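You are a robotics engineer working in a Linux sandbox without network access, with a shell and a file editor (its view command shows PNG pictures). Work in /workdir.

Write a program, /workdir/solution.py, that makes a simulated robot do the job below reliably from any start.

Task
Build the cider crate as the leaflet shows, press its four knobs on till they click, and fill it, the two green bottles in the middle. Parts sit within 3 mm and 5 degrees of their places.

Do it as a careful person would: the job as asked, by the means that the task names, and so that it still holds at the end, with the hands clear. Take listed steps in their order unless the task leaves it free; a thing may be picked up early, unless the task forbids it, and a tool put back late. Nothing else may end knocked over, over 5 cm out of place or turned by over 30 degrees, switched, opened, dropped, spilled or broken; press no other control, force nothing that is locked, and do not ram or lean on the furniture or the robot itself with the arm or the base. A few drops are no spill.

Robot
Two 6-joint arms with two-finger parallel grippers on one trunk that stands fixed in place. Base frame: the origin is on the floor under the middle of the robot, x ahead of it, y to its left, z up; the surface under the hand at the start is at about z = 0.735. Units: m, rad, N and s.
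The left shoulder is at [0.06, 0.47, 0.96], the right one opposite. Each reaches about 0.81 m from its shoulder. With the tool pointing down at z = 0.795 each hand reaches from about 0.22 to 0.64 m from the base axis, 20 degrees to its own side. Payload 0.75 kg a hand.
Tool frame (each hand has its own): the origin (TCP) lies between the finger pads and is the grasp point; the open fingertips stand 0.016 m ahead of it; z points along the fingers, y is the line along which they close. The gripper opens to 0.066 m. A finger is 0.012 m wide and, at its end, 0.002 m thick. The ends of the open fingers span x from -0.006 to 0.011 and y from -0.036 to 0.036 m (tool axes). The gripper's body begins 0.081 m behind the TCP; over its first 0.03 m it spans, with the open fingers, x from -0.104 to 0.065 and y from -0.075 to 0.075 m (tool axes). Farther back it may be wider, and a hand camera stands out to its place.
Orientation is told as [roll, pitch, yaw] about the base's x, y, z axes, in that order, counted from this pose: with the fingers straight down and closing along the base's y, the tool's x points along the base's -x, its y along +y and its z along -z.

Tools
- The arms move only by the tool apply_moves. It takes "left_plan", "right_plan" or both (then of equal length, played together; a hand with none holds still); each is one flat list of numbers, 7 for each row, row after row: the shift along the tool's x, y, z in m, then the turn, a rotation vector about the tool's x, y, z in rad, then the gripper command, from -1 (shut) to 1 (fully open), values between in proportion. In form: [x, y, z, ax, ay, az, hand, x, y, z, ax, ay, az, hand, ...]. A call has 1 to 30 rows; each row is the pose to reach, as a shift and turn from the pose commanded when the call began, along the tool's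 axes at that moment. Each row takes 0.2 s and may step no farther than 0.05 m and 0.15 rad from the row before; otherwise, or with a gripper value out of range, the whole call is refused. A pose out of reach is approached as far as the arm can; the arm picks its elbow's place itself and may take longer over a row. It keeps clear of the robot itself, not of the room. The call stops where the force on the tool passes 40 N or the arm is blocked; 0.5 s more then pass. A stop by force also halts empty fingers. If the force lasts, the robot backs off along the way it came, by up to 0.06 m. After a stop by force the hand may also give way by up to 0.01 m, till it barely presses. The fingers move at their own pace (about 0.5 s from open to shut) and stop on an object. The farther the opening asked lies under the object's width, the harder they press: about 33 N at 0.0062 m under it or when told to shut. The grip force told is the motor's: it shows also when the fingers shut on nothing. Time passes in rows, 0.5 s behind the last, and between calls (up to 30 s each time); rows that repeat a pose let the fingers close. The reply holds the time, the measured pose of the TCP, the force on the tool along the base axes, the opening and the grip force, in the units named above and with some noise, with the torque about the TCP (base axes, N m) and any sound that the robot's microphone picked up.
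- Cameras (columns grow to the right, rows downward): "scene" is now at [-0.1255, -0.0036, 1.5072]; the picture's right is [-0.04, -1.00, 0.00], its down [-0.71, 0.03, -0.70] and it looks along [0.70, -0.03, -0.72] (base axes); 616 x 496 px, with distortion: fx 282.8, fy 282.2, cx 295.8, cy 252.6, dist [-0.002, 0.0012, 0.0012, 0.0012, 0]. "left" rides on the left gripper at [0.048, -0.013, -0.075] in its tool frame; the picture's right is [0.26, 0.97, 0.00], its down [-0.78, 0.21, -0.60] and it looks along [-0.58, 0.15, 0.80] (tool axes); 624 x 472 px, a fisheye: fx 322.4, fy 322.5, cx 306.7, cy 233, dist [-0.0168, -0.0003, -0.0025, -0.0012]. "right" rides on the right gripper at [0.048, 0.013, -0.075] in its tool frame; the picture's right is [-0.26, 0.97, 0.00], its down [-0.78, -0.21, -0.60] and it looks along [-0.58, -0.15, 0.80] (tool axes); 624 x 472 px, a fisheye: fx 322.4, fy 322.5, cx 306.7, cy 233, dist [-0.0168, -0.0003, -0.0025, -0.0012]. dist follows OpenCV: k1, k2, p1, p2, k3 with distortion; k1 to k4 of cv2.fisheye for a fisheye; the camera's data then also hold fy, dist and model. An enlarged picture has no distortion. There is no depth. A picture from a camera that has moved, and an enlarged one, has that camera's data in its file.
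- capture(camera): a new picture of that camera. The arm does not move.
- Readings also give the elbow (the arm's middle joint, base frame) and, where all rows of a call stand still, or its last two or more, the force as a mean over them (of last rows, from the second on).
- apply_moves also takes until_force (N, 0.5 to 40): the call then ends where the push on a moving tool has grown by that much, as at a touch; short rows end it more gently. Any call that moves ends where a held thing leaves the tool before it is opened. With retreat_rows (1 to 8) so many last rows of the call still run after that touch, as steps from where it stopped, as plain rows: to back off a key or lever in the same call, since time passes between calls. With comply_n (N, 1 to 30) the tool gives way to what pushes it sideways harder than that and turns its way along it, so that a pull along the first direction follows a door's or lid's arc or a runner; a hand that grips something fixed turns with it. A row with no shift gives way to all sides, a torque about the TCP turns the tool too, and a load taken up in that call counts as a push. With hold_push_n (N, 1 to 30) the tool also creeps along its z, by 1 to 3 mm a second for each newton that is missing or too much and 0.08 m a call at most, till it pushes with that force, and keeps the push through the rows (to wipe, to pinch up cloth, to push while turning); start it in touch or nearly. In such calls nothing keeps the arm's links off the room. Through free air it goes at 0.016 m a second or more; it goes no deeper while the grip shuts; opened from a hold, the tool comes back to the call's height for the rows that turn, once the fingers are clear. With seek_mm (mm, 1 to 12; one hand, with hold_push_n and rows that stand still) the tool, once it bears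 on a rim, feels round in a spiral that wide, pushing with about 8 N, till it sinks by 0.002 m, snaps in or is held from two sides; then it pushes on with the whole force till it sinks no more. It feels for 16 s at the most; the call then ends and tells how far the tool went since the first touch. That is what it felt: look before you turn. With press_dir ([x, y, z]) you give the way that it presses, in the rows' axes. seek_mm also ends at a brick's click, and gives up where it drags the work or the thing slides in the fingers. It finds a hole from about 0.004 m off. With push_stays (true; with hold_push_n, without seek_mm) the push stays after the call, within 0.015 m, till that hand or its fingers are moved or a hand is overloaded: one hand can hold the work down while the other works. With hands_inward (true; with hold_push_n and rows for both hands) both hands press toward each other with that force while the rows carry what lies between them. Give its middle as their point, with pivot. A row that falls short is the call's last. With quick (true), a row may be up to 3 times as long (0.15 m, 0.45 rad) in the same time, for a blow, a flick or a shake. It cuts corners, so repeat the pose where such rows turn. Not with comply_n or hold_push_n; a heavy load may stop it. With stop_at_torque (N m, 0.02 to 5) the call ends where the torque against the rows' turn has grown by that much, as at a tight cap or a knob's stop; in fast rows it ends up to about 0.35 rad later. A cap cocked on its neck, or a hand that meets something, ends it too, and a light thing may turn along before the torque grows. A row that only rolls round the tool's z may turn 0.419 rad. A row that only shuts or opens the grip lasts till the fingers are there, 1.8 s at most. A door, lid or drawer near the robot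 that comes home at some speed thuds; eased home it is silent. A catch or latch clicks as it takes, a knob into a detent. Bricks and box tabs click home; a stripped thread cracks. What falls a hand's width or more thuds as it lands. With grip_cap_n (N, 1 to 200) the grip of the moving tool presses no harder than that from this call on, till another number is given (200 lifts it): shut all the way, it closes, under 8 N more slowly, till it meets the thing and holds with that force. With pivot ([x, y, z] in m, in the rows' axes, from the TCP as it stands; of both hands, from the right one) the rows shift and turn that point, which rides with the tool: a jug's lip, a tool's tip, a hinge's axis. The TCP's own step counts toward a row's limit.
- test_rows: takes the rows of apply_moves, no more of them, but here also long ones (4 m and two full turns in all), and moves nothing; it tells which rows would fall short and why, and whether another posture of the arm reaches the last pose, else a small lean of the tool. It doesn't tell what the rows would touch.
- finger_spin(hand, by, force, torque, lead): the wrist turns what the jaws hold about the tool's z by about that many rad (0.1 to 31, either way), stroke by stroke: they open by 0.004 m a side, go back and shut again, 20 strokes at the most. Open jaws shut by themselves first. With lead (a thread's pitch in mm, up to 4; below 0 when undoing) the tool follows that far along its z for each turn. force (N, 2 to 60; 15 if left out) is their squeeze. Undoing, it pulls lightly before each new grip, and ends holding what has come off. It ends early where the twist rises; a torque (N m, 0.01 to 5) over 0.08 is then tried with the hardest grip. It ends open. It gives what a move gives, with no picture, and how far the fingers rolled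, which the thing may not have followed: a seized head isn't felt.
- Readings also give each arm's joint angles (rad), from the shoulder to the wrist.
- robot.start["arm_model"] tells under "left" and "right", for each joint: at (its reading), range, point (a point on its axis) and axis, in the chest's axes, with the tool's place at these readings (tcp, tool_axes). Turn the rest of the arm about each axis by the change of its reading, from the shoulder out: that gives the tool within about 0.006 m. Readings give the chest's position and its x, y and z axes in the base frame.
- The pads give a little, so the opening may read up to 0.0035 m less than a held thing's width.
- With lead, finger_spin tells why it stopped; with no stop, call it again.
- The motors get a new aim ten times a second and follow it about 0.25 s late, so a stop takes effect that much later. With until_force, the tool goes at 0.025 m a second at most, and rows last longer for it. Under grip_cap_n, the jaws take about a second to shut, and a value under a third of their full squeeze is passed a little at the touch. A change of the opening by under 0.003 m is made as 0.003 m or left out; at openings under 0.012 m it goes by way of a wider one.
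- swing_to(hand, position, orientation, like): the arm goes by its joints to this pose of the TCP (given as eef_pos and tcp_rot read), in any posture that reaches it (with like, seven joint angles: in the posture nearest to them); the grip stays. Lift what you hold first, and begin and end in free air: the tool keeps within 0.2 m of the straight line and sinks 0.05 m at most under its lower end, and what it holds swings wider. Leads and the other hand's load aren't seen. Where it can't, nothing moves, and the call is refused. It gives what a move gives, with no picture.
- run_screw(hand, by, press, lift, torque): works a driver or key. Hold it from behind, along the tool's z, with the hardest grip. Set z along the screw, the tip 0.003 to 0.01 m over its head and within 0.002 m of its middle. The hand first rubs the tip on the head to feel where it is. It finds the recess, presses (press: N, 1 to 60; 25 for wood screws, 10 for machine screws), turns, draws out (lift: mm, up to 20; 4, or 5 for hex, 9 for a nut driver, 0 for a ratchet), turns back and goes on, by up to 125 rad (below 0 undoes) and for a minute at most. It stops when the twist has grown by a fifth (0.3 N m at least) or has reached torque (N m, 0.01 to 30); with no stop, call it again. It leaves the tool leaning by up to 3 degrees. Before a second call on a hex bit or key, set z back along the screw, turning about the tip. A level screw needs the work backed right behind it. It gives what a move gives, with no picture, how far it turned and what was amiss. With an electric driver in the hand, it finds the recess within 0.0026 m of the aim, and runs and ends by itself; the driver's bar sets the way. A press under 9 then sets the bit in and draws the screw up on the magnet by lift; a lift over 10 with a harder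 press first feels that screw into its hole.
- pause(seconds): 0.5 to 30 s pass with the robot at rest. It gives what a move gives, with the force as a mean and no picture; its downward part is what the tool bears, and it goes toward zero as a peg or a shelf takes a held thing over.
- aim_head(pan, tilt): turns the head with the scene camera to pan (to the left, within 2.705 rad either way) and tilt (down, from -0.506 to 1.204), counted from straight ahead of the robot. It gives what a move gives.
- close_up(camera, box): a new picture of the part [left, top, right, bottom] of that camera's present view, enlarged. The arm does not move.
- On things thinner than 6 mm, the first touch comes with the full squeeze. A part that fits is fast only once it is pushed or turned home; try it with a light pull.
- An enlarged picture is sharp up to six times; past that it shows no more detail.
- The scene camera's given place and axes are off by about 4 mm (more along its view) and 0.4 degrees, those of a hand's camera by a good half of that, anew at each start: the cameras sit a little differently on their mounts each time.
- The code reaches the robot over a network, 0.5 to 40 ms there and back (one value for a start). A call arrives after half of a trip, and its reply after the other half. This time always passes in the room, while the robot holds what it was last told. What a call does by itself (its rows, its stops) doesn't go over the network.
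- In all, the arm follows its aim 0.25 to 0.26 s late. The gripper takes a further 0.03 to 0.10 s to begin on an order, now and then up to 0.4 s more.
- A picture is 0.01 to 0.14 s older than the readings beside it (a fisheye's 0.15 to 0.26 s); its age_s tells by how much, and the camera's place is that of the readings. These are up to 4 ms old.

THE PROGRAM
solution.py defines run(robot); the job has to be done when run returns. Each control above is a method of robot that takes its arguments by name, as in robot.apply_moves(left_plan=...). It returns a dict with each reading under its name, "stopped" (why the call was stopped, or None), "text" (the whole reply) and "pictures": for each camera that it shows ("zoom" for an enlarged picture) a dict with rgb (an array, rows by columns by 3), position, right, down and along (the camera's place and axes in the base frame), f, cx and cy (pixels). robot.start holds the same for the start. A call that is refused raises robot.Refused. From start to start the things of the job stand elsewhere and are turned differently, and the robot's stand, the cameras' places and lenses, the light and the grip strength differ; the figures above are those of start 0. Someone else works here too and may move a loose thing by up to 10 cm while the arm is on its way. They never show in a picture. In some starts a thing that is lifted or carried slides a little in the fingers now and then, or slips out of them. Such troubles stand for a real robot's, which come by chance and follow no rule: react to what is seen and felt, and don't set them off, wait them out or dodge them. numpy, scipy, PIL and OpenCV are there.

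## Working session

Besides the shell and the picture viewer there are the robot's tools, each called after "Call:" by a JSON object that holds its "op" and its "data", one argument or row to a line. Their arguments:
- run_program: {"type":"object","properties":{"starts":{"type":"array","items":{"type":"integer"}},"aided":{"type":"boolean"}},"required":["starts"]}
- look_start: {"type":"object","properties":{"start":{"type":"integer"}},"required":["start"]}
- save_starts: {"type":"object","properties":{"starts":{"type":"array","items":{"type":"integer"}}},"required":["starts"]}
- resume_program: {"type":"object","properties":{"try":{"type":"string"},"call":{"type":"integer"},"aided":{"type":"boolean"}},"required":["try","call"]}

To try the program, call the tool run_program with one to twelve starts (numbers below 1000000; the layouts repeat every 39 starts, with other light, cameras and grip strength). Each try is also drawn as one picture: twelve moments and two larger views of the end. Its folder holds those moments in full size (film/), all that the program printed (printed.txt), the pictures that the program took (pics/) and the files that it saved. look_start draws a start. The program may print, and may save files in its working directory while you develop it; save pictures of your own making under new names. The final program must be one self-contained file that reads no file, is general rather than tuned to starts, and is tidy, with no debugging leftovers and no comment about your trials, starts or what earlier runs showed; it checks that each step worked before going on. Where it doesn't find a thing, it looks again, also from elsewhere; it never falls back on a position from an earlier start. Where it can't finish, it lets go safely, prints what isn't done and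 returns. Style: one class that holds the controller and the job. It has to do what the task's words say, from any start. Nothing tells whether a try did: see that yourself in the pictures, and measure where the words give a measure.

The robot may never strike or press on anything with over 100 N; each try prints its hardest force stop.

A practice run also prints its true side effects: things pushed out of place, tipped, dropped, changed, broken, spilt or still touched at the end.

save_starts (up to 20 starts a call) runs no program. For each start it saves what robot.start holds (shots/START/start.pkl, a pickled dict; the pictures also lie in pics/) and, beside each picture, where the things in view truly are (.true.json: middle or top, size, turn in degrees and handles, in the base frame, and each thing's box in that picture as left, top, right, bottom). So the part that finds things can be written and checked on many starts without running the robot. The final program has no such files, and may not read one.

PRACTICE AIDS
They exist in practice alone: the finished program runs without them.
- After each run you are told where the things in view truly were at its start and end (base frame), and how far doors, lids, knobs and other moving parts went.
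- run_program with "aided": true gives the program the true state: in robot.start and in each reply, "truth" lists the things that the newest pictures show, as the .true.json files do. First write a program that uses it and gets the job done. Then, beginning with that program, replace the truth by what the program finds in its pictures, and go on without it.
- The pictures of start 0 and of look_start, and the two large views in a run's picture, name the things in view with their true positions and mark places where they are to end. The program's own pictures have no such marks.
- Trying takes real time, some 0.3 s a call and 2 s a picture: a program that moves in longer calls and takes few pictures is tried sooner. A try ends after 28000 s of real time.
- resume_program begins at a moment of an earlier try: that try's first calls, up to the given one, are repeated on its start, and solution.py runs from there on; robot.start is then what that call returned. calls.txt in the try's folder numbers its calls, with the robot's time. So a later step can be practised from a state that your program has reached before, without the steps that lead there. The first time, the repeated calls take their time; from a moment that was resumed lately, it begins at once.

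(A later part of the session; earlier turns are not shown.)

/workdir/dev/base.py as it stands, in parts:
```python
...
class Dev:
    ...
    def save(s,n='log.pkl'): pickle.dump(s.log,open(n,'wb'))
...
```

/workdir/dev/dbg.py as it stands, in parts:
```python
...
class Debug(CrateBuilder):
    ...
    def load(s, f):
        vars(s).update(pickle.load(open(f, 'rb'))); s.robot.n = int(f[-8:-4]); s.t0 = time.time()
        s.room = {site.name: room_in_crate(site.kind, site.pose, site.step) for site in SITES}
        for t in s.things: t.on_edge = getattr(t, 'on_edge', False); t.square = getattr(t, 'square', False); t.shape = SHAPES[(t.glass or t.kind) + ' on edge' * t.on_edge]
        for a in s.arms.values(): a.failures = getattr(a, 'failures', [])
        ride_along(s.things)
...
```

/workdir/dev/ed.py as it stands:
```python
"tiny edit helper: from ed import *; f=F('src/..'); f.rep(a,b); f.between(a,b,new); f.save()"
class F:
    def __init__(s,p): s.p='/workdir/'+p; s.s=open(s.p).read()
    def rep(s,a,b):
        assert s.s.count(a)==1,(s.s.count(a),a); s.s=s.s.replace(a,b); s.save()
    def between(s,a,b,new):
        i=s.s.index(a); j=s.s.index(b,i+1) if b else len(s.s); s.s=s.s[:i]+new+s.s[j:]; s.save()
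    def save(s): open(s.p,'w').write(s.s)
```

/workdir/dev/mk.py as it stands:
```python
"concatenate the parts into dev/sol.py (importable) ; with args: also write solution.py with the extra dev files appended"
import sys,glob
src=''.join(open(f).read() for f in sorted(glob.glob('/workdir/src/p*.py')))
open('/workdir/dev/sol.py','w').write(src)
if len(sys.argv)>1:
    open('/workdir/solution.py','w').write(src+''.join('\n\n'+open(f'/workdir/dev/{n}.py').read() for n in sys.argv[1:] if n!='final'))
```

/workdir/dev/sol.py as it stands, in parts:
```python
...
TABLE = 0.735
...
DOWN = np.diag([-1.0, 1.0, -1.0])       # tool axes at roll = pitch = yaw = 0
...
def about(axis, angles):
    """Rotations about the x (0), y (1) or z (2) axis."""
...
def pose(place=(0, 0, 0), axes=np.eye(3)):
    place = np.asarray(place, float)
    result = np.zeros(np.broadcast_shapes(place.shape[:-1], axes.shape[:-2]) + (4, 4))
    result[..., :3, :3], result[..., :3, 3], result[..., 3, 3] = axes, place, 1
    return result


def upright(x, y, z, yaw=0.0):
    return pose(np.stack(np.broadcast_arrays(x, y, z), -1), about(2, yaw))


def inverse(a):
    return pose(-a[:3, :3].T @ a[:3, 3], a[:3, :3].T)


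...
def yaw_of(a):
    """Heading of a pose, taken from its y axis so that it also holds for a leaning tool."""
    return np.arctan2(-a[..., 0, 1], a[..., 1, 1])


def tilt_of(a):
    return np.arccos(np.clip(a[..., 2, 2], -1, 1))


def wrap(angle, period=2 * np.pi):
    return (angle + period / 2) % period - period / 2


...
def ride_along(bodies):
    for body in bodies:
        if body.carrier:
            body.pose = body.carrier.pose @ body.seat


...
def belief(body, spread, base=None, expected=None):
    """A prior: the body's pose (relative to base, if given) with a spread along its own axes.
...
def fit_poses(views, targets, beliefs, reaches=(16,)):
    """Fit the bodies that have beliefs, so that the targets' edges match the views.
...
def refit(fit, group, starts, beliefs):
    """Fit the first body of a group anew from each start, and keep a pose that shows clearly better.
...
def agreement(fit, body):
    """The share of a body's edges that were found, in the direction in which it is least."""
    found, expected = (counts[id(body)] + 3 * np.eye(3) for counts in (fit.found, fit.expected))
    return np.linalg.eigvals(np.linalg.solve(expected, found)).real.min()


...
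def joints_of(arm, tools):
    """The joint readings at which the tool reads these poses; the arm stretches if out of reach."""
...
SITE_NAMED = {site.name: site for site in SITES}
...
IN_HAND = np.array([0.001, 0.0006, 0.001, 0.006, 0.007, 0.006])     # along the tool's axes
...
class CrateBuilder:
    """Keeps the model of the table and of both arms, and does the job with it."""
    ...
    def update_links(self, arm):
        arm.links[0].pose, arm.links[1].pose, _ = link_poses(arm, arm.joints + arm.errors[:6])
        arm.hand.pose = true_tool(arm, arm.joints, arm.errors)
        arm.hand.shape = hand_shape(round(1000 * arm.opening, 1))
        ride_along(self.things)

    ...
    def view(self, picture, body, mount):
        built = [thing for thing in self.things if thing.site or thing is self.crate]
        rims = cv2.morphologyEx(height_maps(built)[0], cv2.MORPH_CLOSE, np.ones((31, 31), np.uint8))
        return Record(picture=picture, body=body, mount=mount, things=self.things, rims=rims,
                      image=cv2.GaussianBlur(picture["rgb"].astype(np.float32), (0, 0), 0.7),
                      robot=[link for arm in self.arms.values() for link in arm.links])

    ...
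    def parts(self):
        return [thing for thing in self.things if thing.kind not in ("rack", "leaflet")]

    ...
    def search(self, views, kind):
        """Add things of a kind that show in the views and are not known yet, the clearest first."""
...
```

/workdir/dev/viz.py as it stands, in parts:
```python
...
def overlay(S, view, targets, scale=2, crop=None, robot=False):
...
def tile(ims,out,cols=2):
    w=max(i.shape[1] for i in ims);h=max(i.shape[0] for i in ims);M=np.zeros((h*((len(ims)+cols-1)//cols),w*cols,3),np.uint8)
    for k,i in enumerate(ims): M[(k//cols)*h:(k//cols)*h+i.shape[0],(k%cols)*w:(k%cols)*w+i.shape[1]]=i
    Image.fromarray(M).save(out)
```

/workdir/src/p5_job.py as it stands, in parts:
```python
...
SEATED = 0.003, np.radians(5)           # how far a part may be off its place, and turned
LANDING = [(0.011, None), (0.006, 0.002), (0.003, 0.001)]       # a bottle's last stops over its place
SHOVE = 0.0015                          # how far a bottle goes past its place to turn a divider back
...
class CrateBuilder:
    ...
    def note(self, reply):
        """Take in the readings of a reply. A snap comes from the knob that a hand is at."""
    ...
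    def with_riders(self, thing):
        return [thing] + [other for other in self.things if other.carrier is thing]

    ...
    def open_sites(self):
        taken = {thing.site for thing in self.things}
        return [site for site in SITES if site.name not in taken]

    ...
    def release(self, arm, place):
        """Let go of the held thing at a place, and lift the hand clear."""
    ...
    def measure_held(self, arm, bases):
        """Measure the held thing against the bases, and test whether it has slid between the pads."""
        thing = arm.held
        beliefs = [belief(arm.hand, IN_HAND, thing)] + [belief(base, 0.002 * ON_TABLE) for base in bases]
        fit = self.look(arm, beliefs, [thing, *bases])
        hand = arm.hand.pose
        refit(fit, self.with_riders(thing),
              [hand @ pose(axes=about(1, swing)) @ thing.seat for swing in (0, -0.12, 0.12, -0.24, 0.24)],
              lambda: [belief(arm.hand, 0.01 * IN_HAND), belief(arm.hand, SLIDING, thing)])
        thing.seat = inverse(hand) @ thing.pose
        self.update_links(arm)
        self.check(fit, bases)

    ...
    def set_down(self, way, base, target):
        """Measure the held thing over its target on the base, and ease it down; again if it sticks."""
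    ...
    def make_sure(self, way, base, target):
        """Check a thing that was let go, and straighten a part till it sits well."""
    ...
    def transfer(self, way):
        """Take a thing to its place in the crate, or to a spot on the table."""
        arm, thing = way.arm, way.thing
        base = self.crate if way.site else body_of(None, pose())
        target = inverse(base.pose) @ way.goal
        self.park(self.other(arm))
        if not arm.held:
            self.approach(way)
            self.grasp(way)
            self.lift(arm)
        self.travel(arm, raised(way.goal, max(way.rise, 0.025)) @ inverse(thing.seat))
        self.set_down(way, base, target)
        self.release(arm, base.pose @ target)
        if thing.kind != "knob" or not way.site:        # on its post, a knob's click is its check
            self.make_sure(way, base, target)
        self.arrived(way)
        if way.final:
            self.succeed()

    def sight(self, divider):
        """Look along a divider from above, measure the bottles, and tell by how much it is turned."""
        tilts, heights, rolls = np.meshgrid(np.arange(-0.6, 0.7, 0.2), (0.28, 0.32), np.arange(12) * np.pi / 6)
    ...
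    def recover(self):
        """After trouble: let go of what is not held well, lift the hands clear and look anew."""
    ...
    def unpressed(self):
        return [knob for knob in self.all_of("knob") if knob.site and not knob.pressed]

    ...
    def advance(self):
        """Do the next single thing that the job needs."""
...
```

```bash
cd /workdir && cat > dev/t29.py <<'E'
"knob insertions by lean"
import glob,re,sys,numpy as np
rows=[]
for f in sorted(sum([glob.glob(a+'/log.txt') for a in sys.argv[1:]],[])):
    L=open(f).read().split('\n')
    for i,l in enumerate(L):
        m=re.search(r'WAY \w+ knob \(5.*lean (\d+)',l)
        if not m: continue
        seg=[]
        for k in L[i+1:]:
            if ' WAY ' in k or 'PRESS' in k or 'TROUBLE' in k: break
            seg.append(k)
        idx=[j for j,k in enumerate(seg) if re.search(r'\]\s+knob \[',k)]
        if len(idx)<2: continue
        F=[(float(re.search(r'F \[\s*\S+\s+\S+\s+(\S+?)\s*\]',k)[1]),float(re.search(r'open (\S+)',k)[1])) for k in seg[idx[-1]:] if ' rows ' in k and float(re.search(r'open (\S+)',k)[1])<25]
        if F: rows.append((int(m[1]),F[-1][0]-F[0][0],F[-1][1]-F[0][1],float(seg[idx[-1]].split()[-1]),F[0][1]))
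r=np.array(rows)
for a in np.unique(r[:,0]):
    s=r[r[:,0]==a]; print(a,len(s),'dF q50,90,max',np.percentile(s[:,1],[50,90,100]).round(1),'dopen min/max',s[:,2].min().round(1),s[:,2].max().round(1),'open',s[:,4].min(),s[:,4].max(),'agree min,q10,q50',np.percentile(s[:,3],[0,10,50]).round(2))
E
python dev/t29.py 'runs/03[6-9]_*' 'runs/050_*'
cat > dev/k3.py <<'E'
import sys,pickle,json,numpy as np,cv2
sys.path[:0]=['/workdir/dev']
import sol,viz
from sol import *
np.set_printoptions(precision=1,suppress=True)
before,pics=pickle.load(open('runs/050_start254/look_0623.pkl','rb'))
def setup(d,n,pos,rot,opening,crate_at):
    things,arms,head,crate,name,beliefs=pickle.loads(before)
    b=CrateBuilder.__new__(CrateBuilder); b.things,b.arms,b.head,b.crate=things,arms,head,crate; arm=arms['right']
    arm.reading=pose(pos,Rotation.from_euler('xyz',rot).as_matrix()@DOWN); arm.joints=joints_of(arm,arm.reading); arm.opening=opening; b.update_links(arm)
    p=json.load(open(f'runs/{d}/pics/{n}_right.json')); p['rgb']=cv2.imread(f'runs/{d}/pics/{n}_right.png')[...,::-1].copy()
    crate.pose=upright(*crate_at[:2],TABLE,yaw_of(crate.pose)+wrap(np.radians(crate_at[2])-yaw_of(crate.pose),np.pi)); ride_along(things)
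    return b,arm,b.view(p,arm.hand,arm.mount)
if __name__=='__main__':
  out=[]
  for args in (('054_start254',641,[0.2885,-0.6247,0.8675],[-0.037,-0.74,-1.812],.0209,(.3985,-.7037,0)),('053_start254',646,[0.2917,-0.6242,0.8507],[-0.012,-0.74,-1.836],.0194,(.401,-.7065,1))):
    b,arm,v=setup(*args); k=arm.held; seat=k.seat; post=b.crate.pose@SITE_NAMED[(5,0.11,-0.076)].pose
    f=fit_poses([v],[t for t in b.parts() if t is not k]+[arm.hand],[belief(arm.hand,[.005]*3+[.02]*3)],(30,12)); ride_along(b.things)
    print('nominal knob - post, in tool axes',1e3*arm.hand.pose[:3,:3].T@((k.pose-post)[:3,3]*(1,1,0)),'height',1e3*(k.pose-post)[2,3],'crate',agreement(f,b.crate),'hand',agreement(f,arm.hand))
    hand=arm.hand.pose
    for sw in (0,-.3,.3,-.6,.6):
        k.pose=hand@pose(axes=about(1,sw))@seat
        f=fit_poses([v],[k],[belief(arm.hand,.01*IN_HAND),belief(arm.hand,[.004,.0006,.004,.01,.15,.01],k)],(30,12))
        print(sw,'agree %.2f found %.0f'%(agreement(f,k),np.trace(f.found[id(k)])),'vs post',1e3*(k.pose-post)[:3,3],'tilt %.0f'%np.degrees(tilt_of(k.pose)),'slide in tool',1e3*(inverse(hand)@k.pose-seat)[:3,3])
    k.pose=hand@seat; out.append(viz.overlay(sol,v,b.parts()+[arm.hand],3,(200,40,440,280)))
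  viz.tile(out,'v/a.png')
E
python dev/k3.py
```

```text
0.0 73 dF q50,90,max [ 4.7  8.7 14.1] dopen min/max -1.1 0.0 open 19.4 21.1 agree min,q10,q50 [0.38 0.69 0.83]
12.0 43 dF q50,90,max [ 4.5  8.1 10.5] dopen min/max -1.2 0.0 open 19.3 21.1 agree min,q10,q50 [0.57 0.67 0.84]
24.0 31 dF q50,90,max [2.9 6.1 7.1] dopen min/max -0.3 0.0 open 19.4 21.0 agree min,q10,q50 [0.51 0.59 0.72]
34.0 39 dF q50,90,max [2.9 5.7 7.7] dopen min/max -0.4 0.0 open 19.2 21.1 agree min,q10,q50 [0.17 0.51 0.71]
42.0 24 dF q50,90,max [2.6 4.1 8.3] dopen min/max -0.6 0.0 open 19.2 21.1 agree min,q10,q50 [0.54 0.58 0.73]
nominal knob - post, in tool axes [ 4.3  0.4 -3.9] height 21.741920407711056 crate 0.8596930736860645 hand 0.36554060549960676
0 agree 0.89 found 26 vs post [ 0.2  1.7 20.9] tilt 1 slide in tool [-2.5 -0.6  3.4]
-0.3 agree 0.89 found 26 vs post [ 0.   1.3 20.8] tilt 2 slide in tool [-2.8 -0.7  3.7]
0.3 agree 0.77 found 22 vs post [ 0.8  3.  21.2] tilt 5 slide in tool [-1.6 -0.3  2.2]
-0.6 agree 0.54 found 16 vs post [-0.7 -1.8 23.1] tilt 30 slide in tool [-6.7 -0.7  4.1]
0.6 agree 0.45 found 13 vs post [ 4.8 15.5 24.1] tilt 30 slide in tool [ 6.2  0.4 -8.6]
nominal knob - post, in tool axes [ 8.6  1.4 -7.6] height 4.748911552156843 crate 0.7516729616886118 hand 0.44363506962451754
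0 agree 0.57 found 14 vs post [ 0.8 -0.6  5.7] tilt 14 slide in tool [-9.5 -0.5  7.2]
-0.3 agree 0.90 found 26 vs post [ 1.4  2.3 10.1] tilt 41 slide in tool [-10.3  -0.6   1.9]
0.3 agree 0.43 found 11 vs post [3.9 8.2 6.5] tilt 7 slide in tool [-3.2  0.3  0.4]
-0.6 agree 0.92 found 26 vs post [ 1.4  2.2 10.2] tilt 41 slide in tool [-10.4  -0.6   2. ]
0.6 agree 0.62 found 20 vs post [ 8.  24.5 10.8] tilt 36 slide in tool [  6.5   0.1 -14. ]
```

View /workdir/v/a.png

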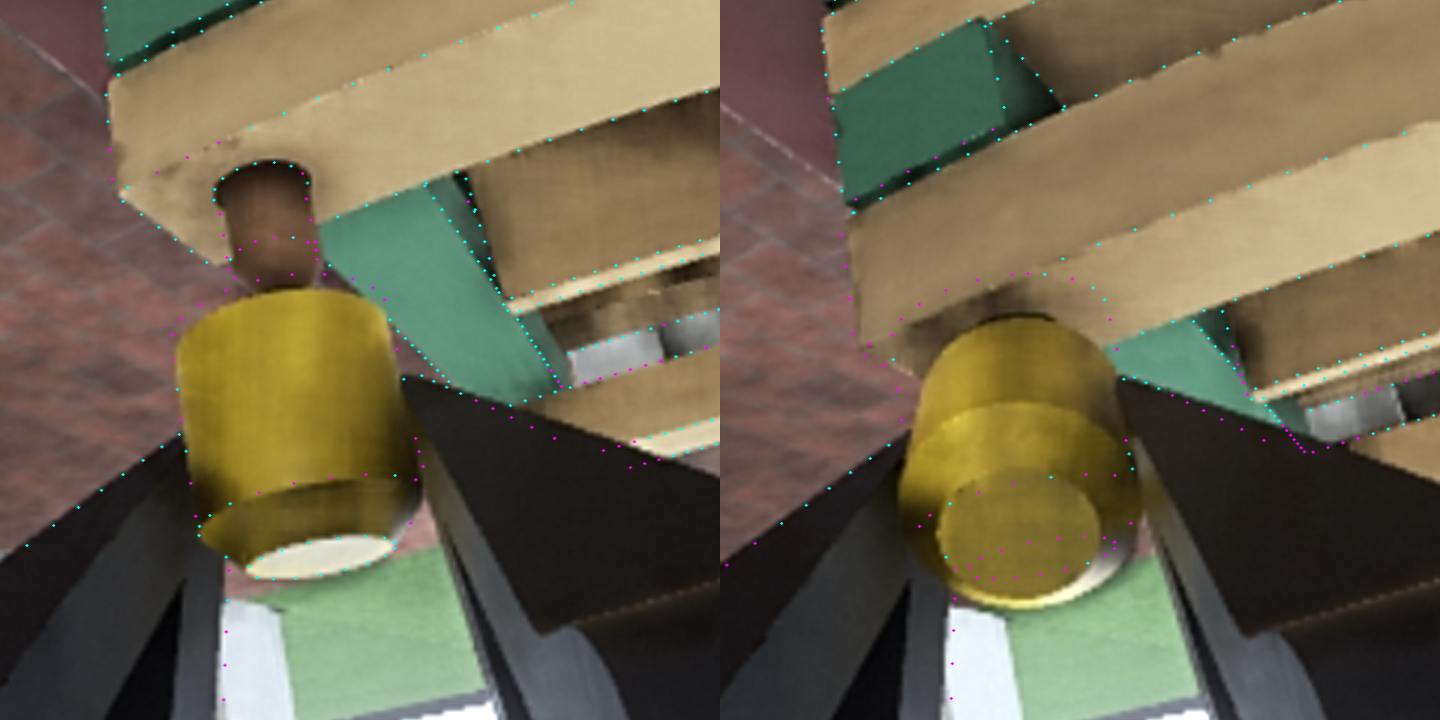

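```bash
cd /workdir && python - <<'E'
import sys
sys.path.insert(0,'/workdir/dev')
from ed import *
f=F('src/p5_job.py')
f.rep('''        hand = arm.hand.pose
        refit(fit, self.with_riders(thing),
              [hand @ pose(axes=about(1, swing)) @ thing.seat for swing in (0, -0.12, 0.12, -0.24, 0.24)],
''','''        hand, steps = arm.hand.pose, 6 if thing.kind == "knob" else 2       # a knob pivots with ease
        swings = 0.12 * np.array(sorted(range(-steps, steps + 1), key=abs))
        refit(fit, self.with_riders(thing), hand @ pose(axes=about(1, swings)) @ thing.seat,
''')
f.rep('''        self.set_down(way, base, target)
        self.release(arm, base.pose @ target)
        if thing.kind != "knob" or not way.site:        # on its post, a knob's click is its check
            self.make_sure(way, base, target)
''','''        self.set_down(way, base, target)
        if thing.kind == "knob" and way.site:           # its click will be the last check
            self.measure_held(arm, [base])
            if tilt_of(thing.pose) > TIPPED:
                raise RuntimeError("a knob has tipped on its post")
            self.release(arm, base.pose @ target)
        else:
            self.release(arm, base.pose @ target)
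            self.make_sure(way, base, target)
''')
f.rep('''LANDING = ''','''TIPPED = 0.3                            # a knob that leans more has missed the tip of its post
LANDING = ''')
E
cat > dev/x12.py <<'E'
def run(robot):
    b=Debug(robot)
    try:
        b.load('/workdir/runs/050_start254/state_0612.pkl'); b.robot.n=596
        before,_=pickle.load(open('/workdir/runs/050_start254/look_0623.pkl','rb'))
        b.things,b.arms,_,b.crate,_,_=pickle.loads(before); arm=b.arms['right']; k=arm.held
        b.crate.pose=upright(.399,-.7045,TABLE,yaw_of(b.crate.pose)+wrap(-yaw_of(b.crate.pose),np.pi))
        b.note(robot.start); b.fresh=False
        for a in b.arms.values(): a.command=a.reading
        b.measure_held(arm,[b.crate]); b.say('TILT',np.degrees(tilt_of(k.pose)))
        b.setbacks=1; b.recover()
        while b.open_sites()[0].kind=='knob' or b.unpressed():
            try: b.advance()
            except RuntimeError:
                b.setbacks+=1; b.recover()
                if b.setbacks>4: break
    except Exception: print(traceback.format_exc()[-700:])
    finally: b.end()
E
python dev/mk.py dbg x12
```

```text
(no output)
```

Call:
{"op": "resume_program", "data": {
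  "try": "049_start254",
  "call": 596
}}

```text
start 254: the program ran to its end; ended at 993 s after 37 calls; force stops 0; side effects: none; picture: runs/055_start254/film.png
truly, at the start (base frame, m): crate floor middle [0.51, -0.09, 0.785], turned -74.0 degrees; short slat middle [0.559, 0.095, 0.744], turned -5.0 degrees; long slat middle [0.419, 0.35, 0.744], turned -178.0 degrees; short slat middle [0.565, 0.143, 0.744], turned -2.0 degrees; long slat middle [0.351, 0.177, 0.744], turned -91.0 degrees; short slat middle [0.586, 0.215, 0.744], turned 7.0 degrees; long slat middle [0.275, -0.045, 0.744], turned -91.0 degrees; short slat middle [0.614, 0.288, 0.744], turned -11.0 degrees; long slat middle [0.345, -0.107, 0.744], turned -82.0 degrees; cross divider middle [0.34, -0.28, 0.773], turned 0.0 degrees; cross divider middle [0.34, -0.33, 0.773], turned 0.0 degrees; stubby cider bottle middle [0.466, -0.302, 0.82], turned -122.0 degrees; stubby apple juice bottle middle [0.486, -0.407, 0.82], turned -78.0 degrees; stubby cider bottle middle [0.451, -0.513, 0.82], turned -100.0 degrees; stubby cider bottle middle [0.735, -0.373, 0.82], turned -100.0 degrees; stubby apple juice bottle middle [0.611, -0.313, 0.82], turned -73.0 degrees
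truly, at the end (base frame, m): crate floor middle [0.401, -0.706, 0.785], turned -179.0 degrees; short slat middle [0.291, -0.708, 0.758], turned -89.0 degrees; long slat middle [0.4, -0.63, 0.812], turned 1.0 degrees; short slat middle [0.511, -0.704, 0.794], turned 91.0 degrees; long slat middle [0.402, -0.783, 0.812], turned -179.0 degrees; short slat middle [0.51, -0.704, 0.758], turned -89.0 degrees; long slat middle [0.402, -0.783, 0.776], turned -179.0 degrees; short slat middle [0.29, -0.708, 0.794], turned 91.0 degrees; long slat middle [0.399, -0.63, 0.776], turned -179.0 degrees; cross divider middle [0.435, -0.706, 0.779], turned -89.0 degrees; cross divider middle [0.366, -0.707, 0.779], turned -89.0 degrees; stubby cider bottle middle [0.466, -0.302, 0.82], turned -122.0 degrees; stubby apple juice bottle middle [0.486, -0.407, 0.82], turned -78.0 degrees; stubby cider bottle middle [0.451, -0.513, 0.82], turned -100.0 degrees; stubby cider bottle middle [0.735, -0.373, 0.82], turned -100.0 degrees; stubby apple juice bottle middle [0.611, -0.313, 0.82], turned -73.0 degrees
real 133 s, in calls 114 s; open sites 6
```

```bash
cd /workdir && cp dev/final_048.py solution.py; cut -c1-200 runs/055_start254/log.txt | grep -v " rows " | head -50
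```

```text
[598 935s]     look r hand [-0.2 -0.4 -0.1] [-4.   4.3  1.8] 21/59 0.39 all 1129/1465 REFUTED ['bottle 13/53 0.17']
[598 935s]           crate [ 4.4 -0.2  0. ] [-0.   0.  17.3] sd [0.2 0.1 0. ] 607/756 0.70
[598 935s]           knob [-0.4 -1.2  0.9] [-4.4  4.4  1.8] sd [0.6 0.5 0.3] 9/31 0.35
[598 935s] TILT 41.31785676678059
[607 950s] SURVEY head [ 0.3 -2.4  0.1  5.4 -1.2  0.9] new [] gone [] moved [] missing []
[607 950s] STATION  (0.4041 -0.7048 0.7350 yaw -178.9 tilt 0.0) 6.3 4 6 734 708 734
[607 950s] WAY right knob (5, 0.11, -0.076)  cost 0.3 lean 0 (0.2563 -0.5512 1.0242 yaw 30.3 tilt 0.3) (0.2927 -0.6309 0.8210 yaw 31.1 tilt 0.0)
[610 965s]     look r hand [-1.1  0.1 -0.1] [ 3.7  3.4 -1.9] 64/91 0.67 all 2477/2804
[610 965s]           crate [-0.7  0.4 -0. ] [-0.  -0.  -0.5] sd [0.1 0.1 0. ] 1245/1451 0.84
[610 965s]           knob [-1.2  0.2 -0. ] [ 3.9  2.2 -1.9] sd [0.2 0.3 0.4] 44/52 0.78
[616 973s]     lower 6 calls, ends [ 0.7 -0.2  0.5] [-3.7 -1.3  2.1]
[618 973s]     look r hand [-0.   0.1  0.6] [-0.2  1.6  0.5] 62/99 0.63 all 2198/2554
[618 973s]           crate [ 0.1  0.2 -0. ] [-0.   0.  -1.2] sd [0.1 0.1 0. ] 1100/1307 0.81
[618 973s]           knob [-0.1  0.1  0.4] [-0.1  2.1  0.5] sd [0.2 0.3 0.4] 43/53 0.80
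[619 976s]       r 1 ROWS z 106.3 miss [-0.  -0.1 -0. ] [-0.  0. -0.] F [ 1.1 -0.5  9.4] open 19.4
[621 979s] PLACED knob True
[621 979s] PRESS (5, 0.11, -0.076)
[624 981s]     look r hand [ 0.1 -0.3 -0.7] [-1.4 -3.  -0.8] 26/50 0.52 all 2736/3235
[624 981s]           crate [ 0.  -0.1  0. ] [-0.  0.  0.] sd [0.1 0.1 0. ] 1452/1752 0.80
[628 986s]     lower 4 calls, ends [0.4 0.7 0.2] [-0.1 -4.1  3.2]
[629 988s]       r 1 ROWS z 126.0 miss [ 0.   0.  -0.2] [ 0. -0.  0.] F [ 1.4 -0.8 12.2] open 0.0 push 8
[630 989s]       r 1 ROWS z 125.9 miss [-0.1  0.2 -0.3] [-2.   1.8  0. ] F [ 1.4 -2.2 16.7] open 0.0 push 13
[631 990s]       r 1 ROWS z 125.8 miss [-0.1  0.8 -0.4] [-1.   0.9  2. ] F [ 2.3 -1.4 21.8] open 0.0 push 18
   ~~ call 632 heard: snap ['stopped', 'text', 'time', 'chest position', 'chest axes', 'head pan, tilt', 'heard', 'pictures']
[632 991s]       r 1 ROWS z 124.9 miss [ 0.1  0.7 -1.4] [-3.9 -0.2  2.1] F [ 1.2  0.2 24.2] open 0.0 push 22
[633 992s] PRESSED True
```

```bash
cd /workdir && cat > solution.py <<'E'
def run(robot):
    robot.close_up(camera="scene", box=[60, 110, 400, 384])
E
```

```text
(no output)
```

Call:
{"op": "resume_program", "data": {
  "try": "049_start257",
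  "call": 640
}}

```text
start 257: the program ran to its end; ended at 1132 s after 1 calls; force stops 0; side effects: none; picture: runs/056_start257/film.png
truly, at the start (base frame, m): crate floor middle [0.507, 0.105, 0.785], turned -86.0 degrees; short slat middle [0.475, 0.282, 0.744], turned 11.0 degrees; long slat middle [0.302, 0.422, 0.744], turned -86.0 degrees; short slat middle [0.503, 0.356, 0.744], turned 8.0 degrees; long slat middle [0.352, 0.376, 0.744], turned -90.0 degrees; short slat middle [0.551, 0.423, 0.744], turned 2.0 degrees; long slat middle [0.297, 0.114, 0.744], turned -95.0 degrees; short slat middle [0.497, 0.567, 0.744], turned 135.0 degrees; long slat middle [0.365, 0.114, 0.744], turned -86.0 degrees; cross divider middle [0.34, -0.08, 0.773], turned 0.0 degrees; cross divider middle [0.34, -0.13, 0.773], turned 0.0 degrees; stubby cider bottle middle [0.562, -0.081, 0.82], turned -78.0 degrees; stubby apple juice bottle middle [0.467, -0.108, 0.82], turned 1.0 degrees; stubby cider bottle middle [0.442, -0.237, 0.82], turned 152.0 degrees; stubby cider bottle middle [0.685, -0.174, 0.82], turned -122.0 degrees; stubby apple juice bottle middle [0.579, -0.177, 0.82], turned 1.0 degrees
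truly, at the end (base frame, m): crate floor middle [0.363, 0.078, 0.785], turned 0.0 degrees; short slat middle [0.253, 0.078, 0.794], turned -90.0 degrees; long slat middle [0.362, 0.002, 0.776], turned 180.0 degrees; short slat middle [0.253, 0.077, 0.758], turned -90.0 degrees; long slat middle [0.363, 0.154, 0.812], turned 0.0 degrees; short slat middle [0.474, 0.078, 0.758], turned 90.0 degrees; long slat middle [0.362, 0.001, 0.812], turned 180.0 degrees; short slat middle [0.474, 0.078, 0.794], turned 90.0 degrees; long slat middle [0.363, 0.154, 0.776], turned 180.0 degrees; cross divider middle [0.396, 0.078, 0.779], turned 90.0 degrees; cross divider middle [0.33, 0.078, 0.779], turned 90.0 degrees; stubby cider bottle middle [0.562, -0.081, 0.82], turned -78.0 degrees; stubby apple juice bottle middle [0.467, -0.108, 0.82], turned 1.0 degrees; stubby cider bottle middle [0.442, -0.237, 0.82], turned 152.0 degrees; stubby cider bottle middle [0.685, -0.174, 0.82], turned -122.0 degrees; stubby apple juice bottle middle [0.579, -0.177, 0.82], turned 1.0 degrees
```

```bash
cd /workdir && cp dev/final_048.py solution.py; awk '$4=="swing_to"{printf "%s@%d ", $1, $2}' runs/056_start257/calls.txt | fold -w 200; echo; ls runs/056_start257/film | tr '\n' ' '
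```

```text
1@2 2@4 220@348 221@348 224@352 302@488 303@489 306@492 384@679 386@681 419@764 421@766 572@1013 573@1013 576@1017 
00_0s.png 01_82s.png 02_109s.png 03_152s.png 04_192s.png 05_268s.png 06_333s.png 07_488s.png 08_610s.png 09_853s.png 10_1000s.png 11_1132s.png 
```

```bash
cd /workdir && python - <<'E'
from PIL import Image
ims=[Image.open('runs/056_start257/film/'+n) for n in ('07_488s.png','08_610s.png','09_853s.png')]
print(ims[0].size)
w,h=ims[0].size
ims=[i.crop((int(w*.1),int(h*.25),int(w*.7),int(h*.72))).resize((int(w*.6*2.4),int(h*.47*2.4)),Image.LANCZOS) for i in ims[:2]]
M=Image.new('RGB',(ims[0].width*2,ims[0].height))
for k,i in enumerate(ims): M.paste(i,(k*i.width,0))
M.save('v/a.png')
E
awk '$1>=290 && $1<=445' runs/056_start257/calls.txt | awk '{k=$4; if(k!=p){printf "%s:%s ", $1, substr(k,1,3)}; p=k}' | fold -w 200
```

```text
(640, 400)
290:app 292:cap 293:clo 294:app 295:cap 296:app 302:swi 304:app 306:swi 307:app 310:clo 313:app 314:cap 315:app 317:cap 318:app 320:cap 321:app 323:cap 324:app 327:cap 328:app 332:cap 333:app 336:cap 
337:app 339:cap 340:app 341:cap 342:clo 343:app 354:clo 357:app 358:cap 359:app 361:cap 362:app 364:cap 365:app 367:cap 368:app 371:cap 372:app 376:cap 377:app 380:cap 381:app 383:cap 384:swi 385:app 
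386:swi 387:app 389:clo 392:app 393:cap 394:app 396:cap 397:app 399:cap 400:app 402:cap 403:app 406:cap 407:app 411:cap 412:app 415:cap 416:app 418:cap 419:swi 420:app 421:swi 422:app 424:clo 427:app 
428:cap 429:app 431:cap 432:app 434:cap 435:app 437:cap 438:app 441:cap 442:app 
```

View /workdir/v/a.png

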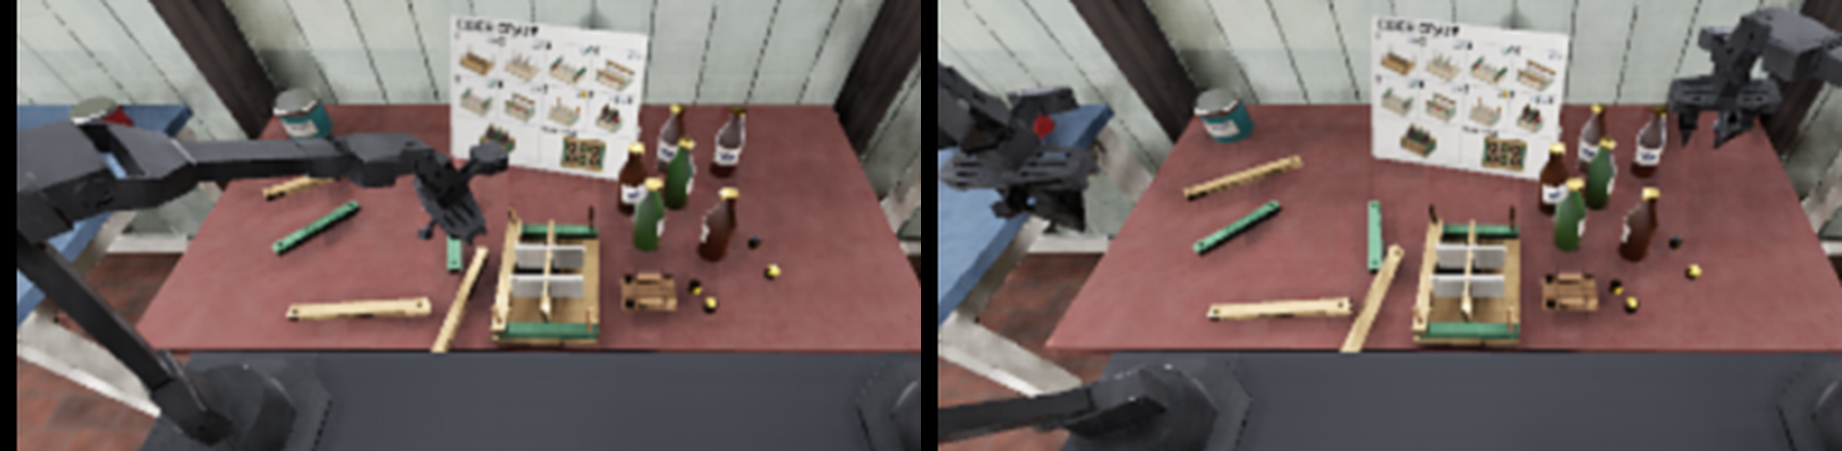

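```bash
cd /workdir; ls; ls runs | tail -20; diff <(cat dev/final_048.py) solution.py && echo same; wc -l solution.py src/*.py
```

```text
dev
lay
mont.py
pics
runs
shots
solution.py
src
start0
sv
v
049_start248
049_start249
049_start250
049_start251
049_start252
049_start253
049_start254
049_start255
049_start256
049_start257
049_start258
049_start259
050_start254
050_start257
051_start254
052_start254
053_start254
054_start254
055_start254
056_start257
same
  2233 solution.py
   596 src/p1_geometry.py
   133 src/p2_finding.py
   257 src/p3_arms.py
   137 src/p4_kit.py
  1116 src/p5_job.py
  4472 total
```

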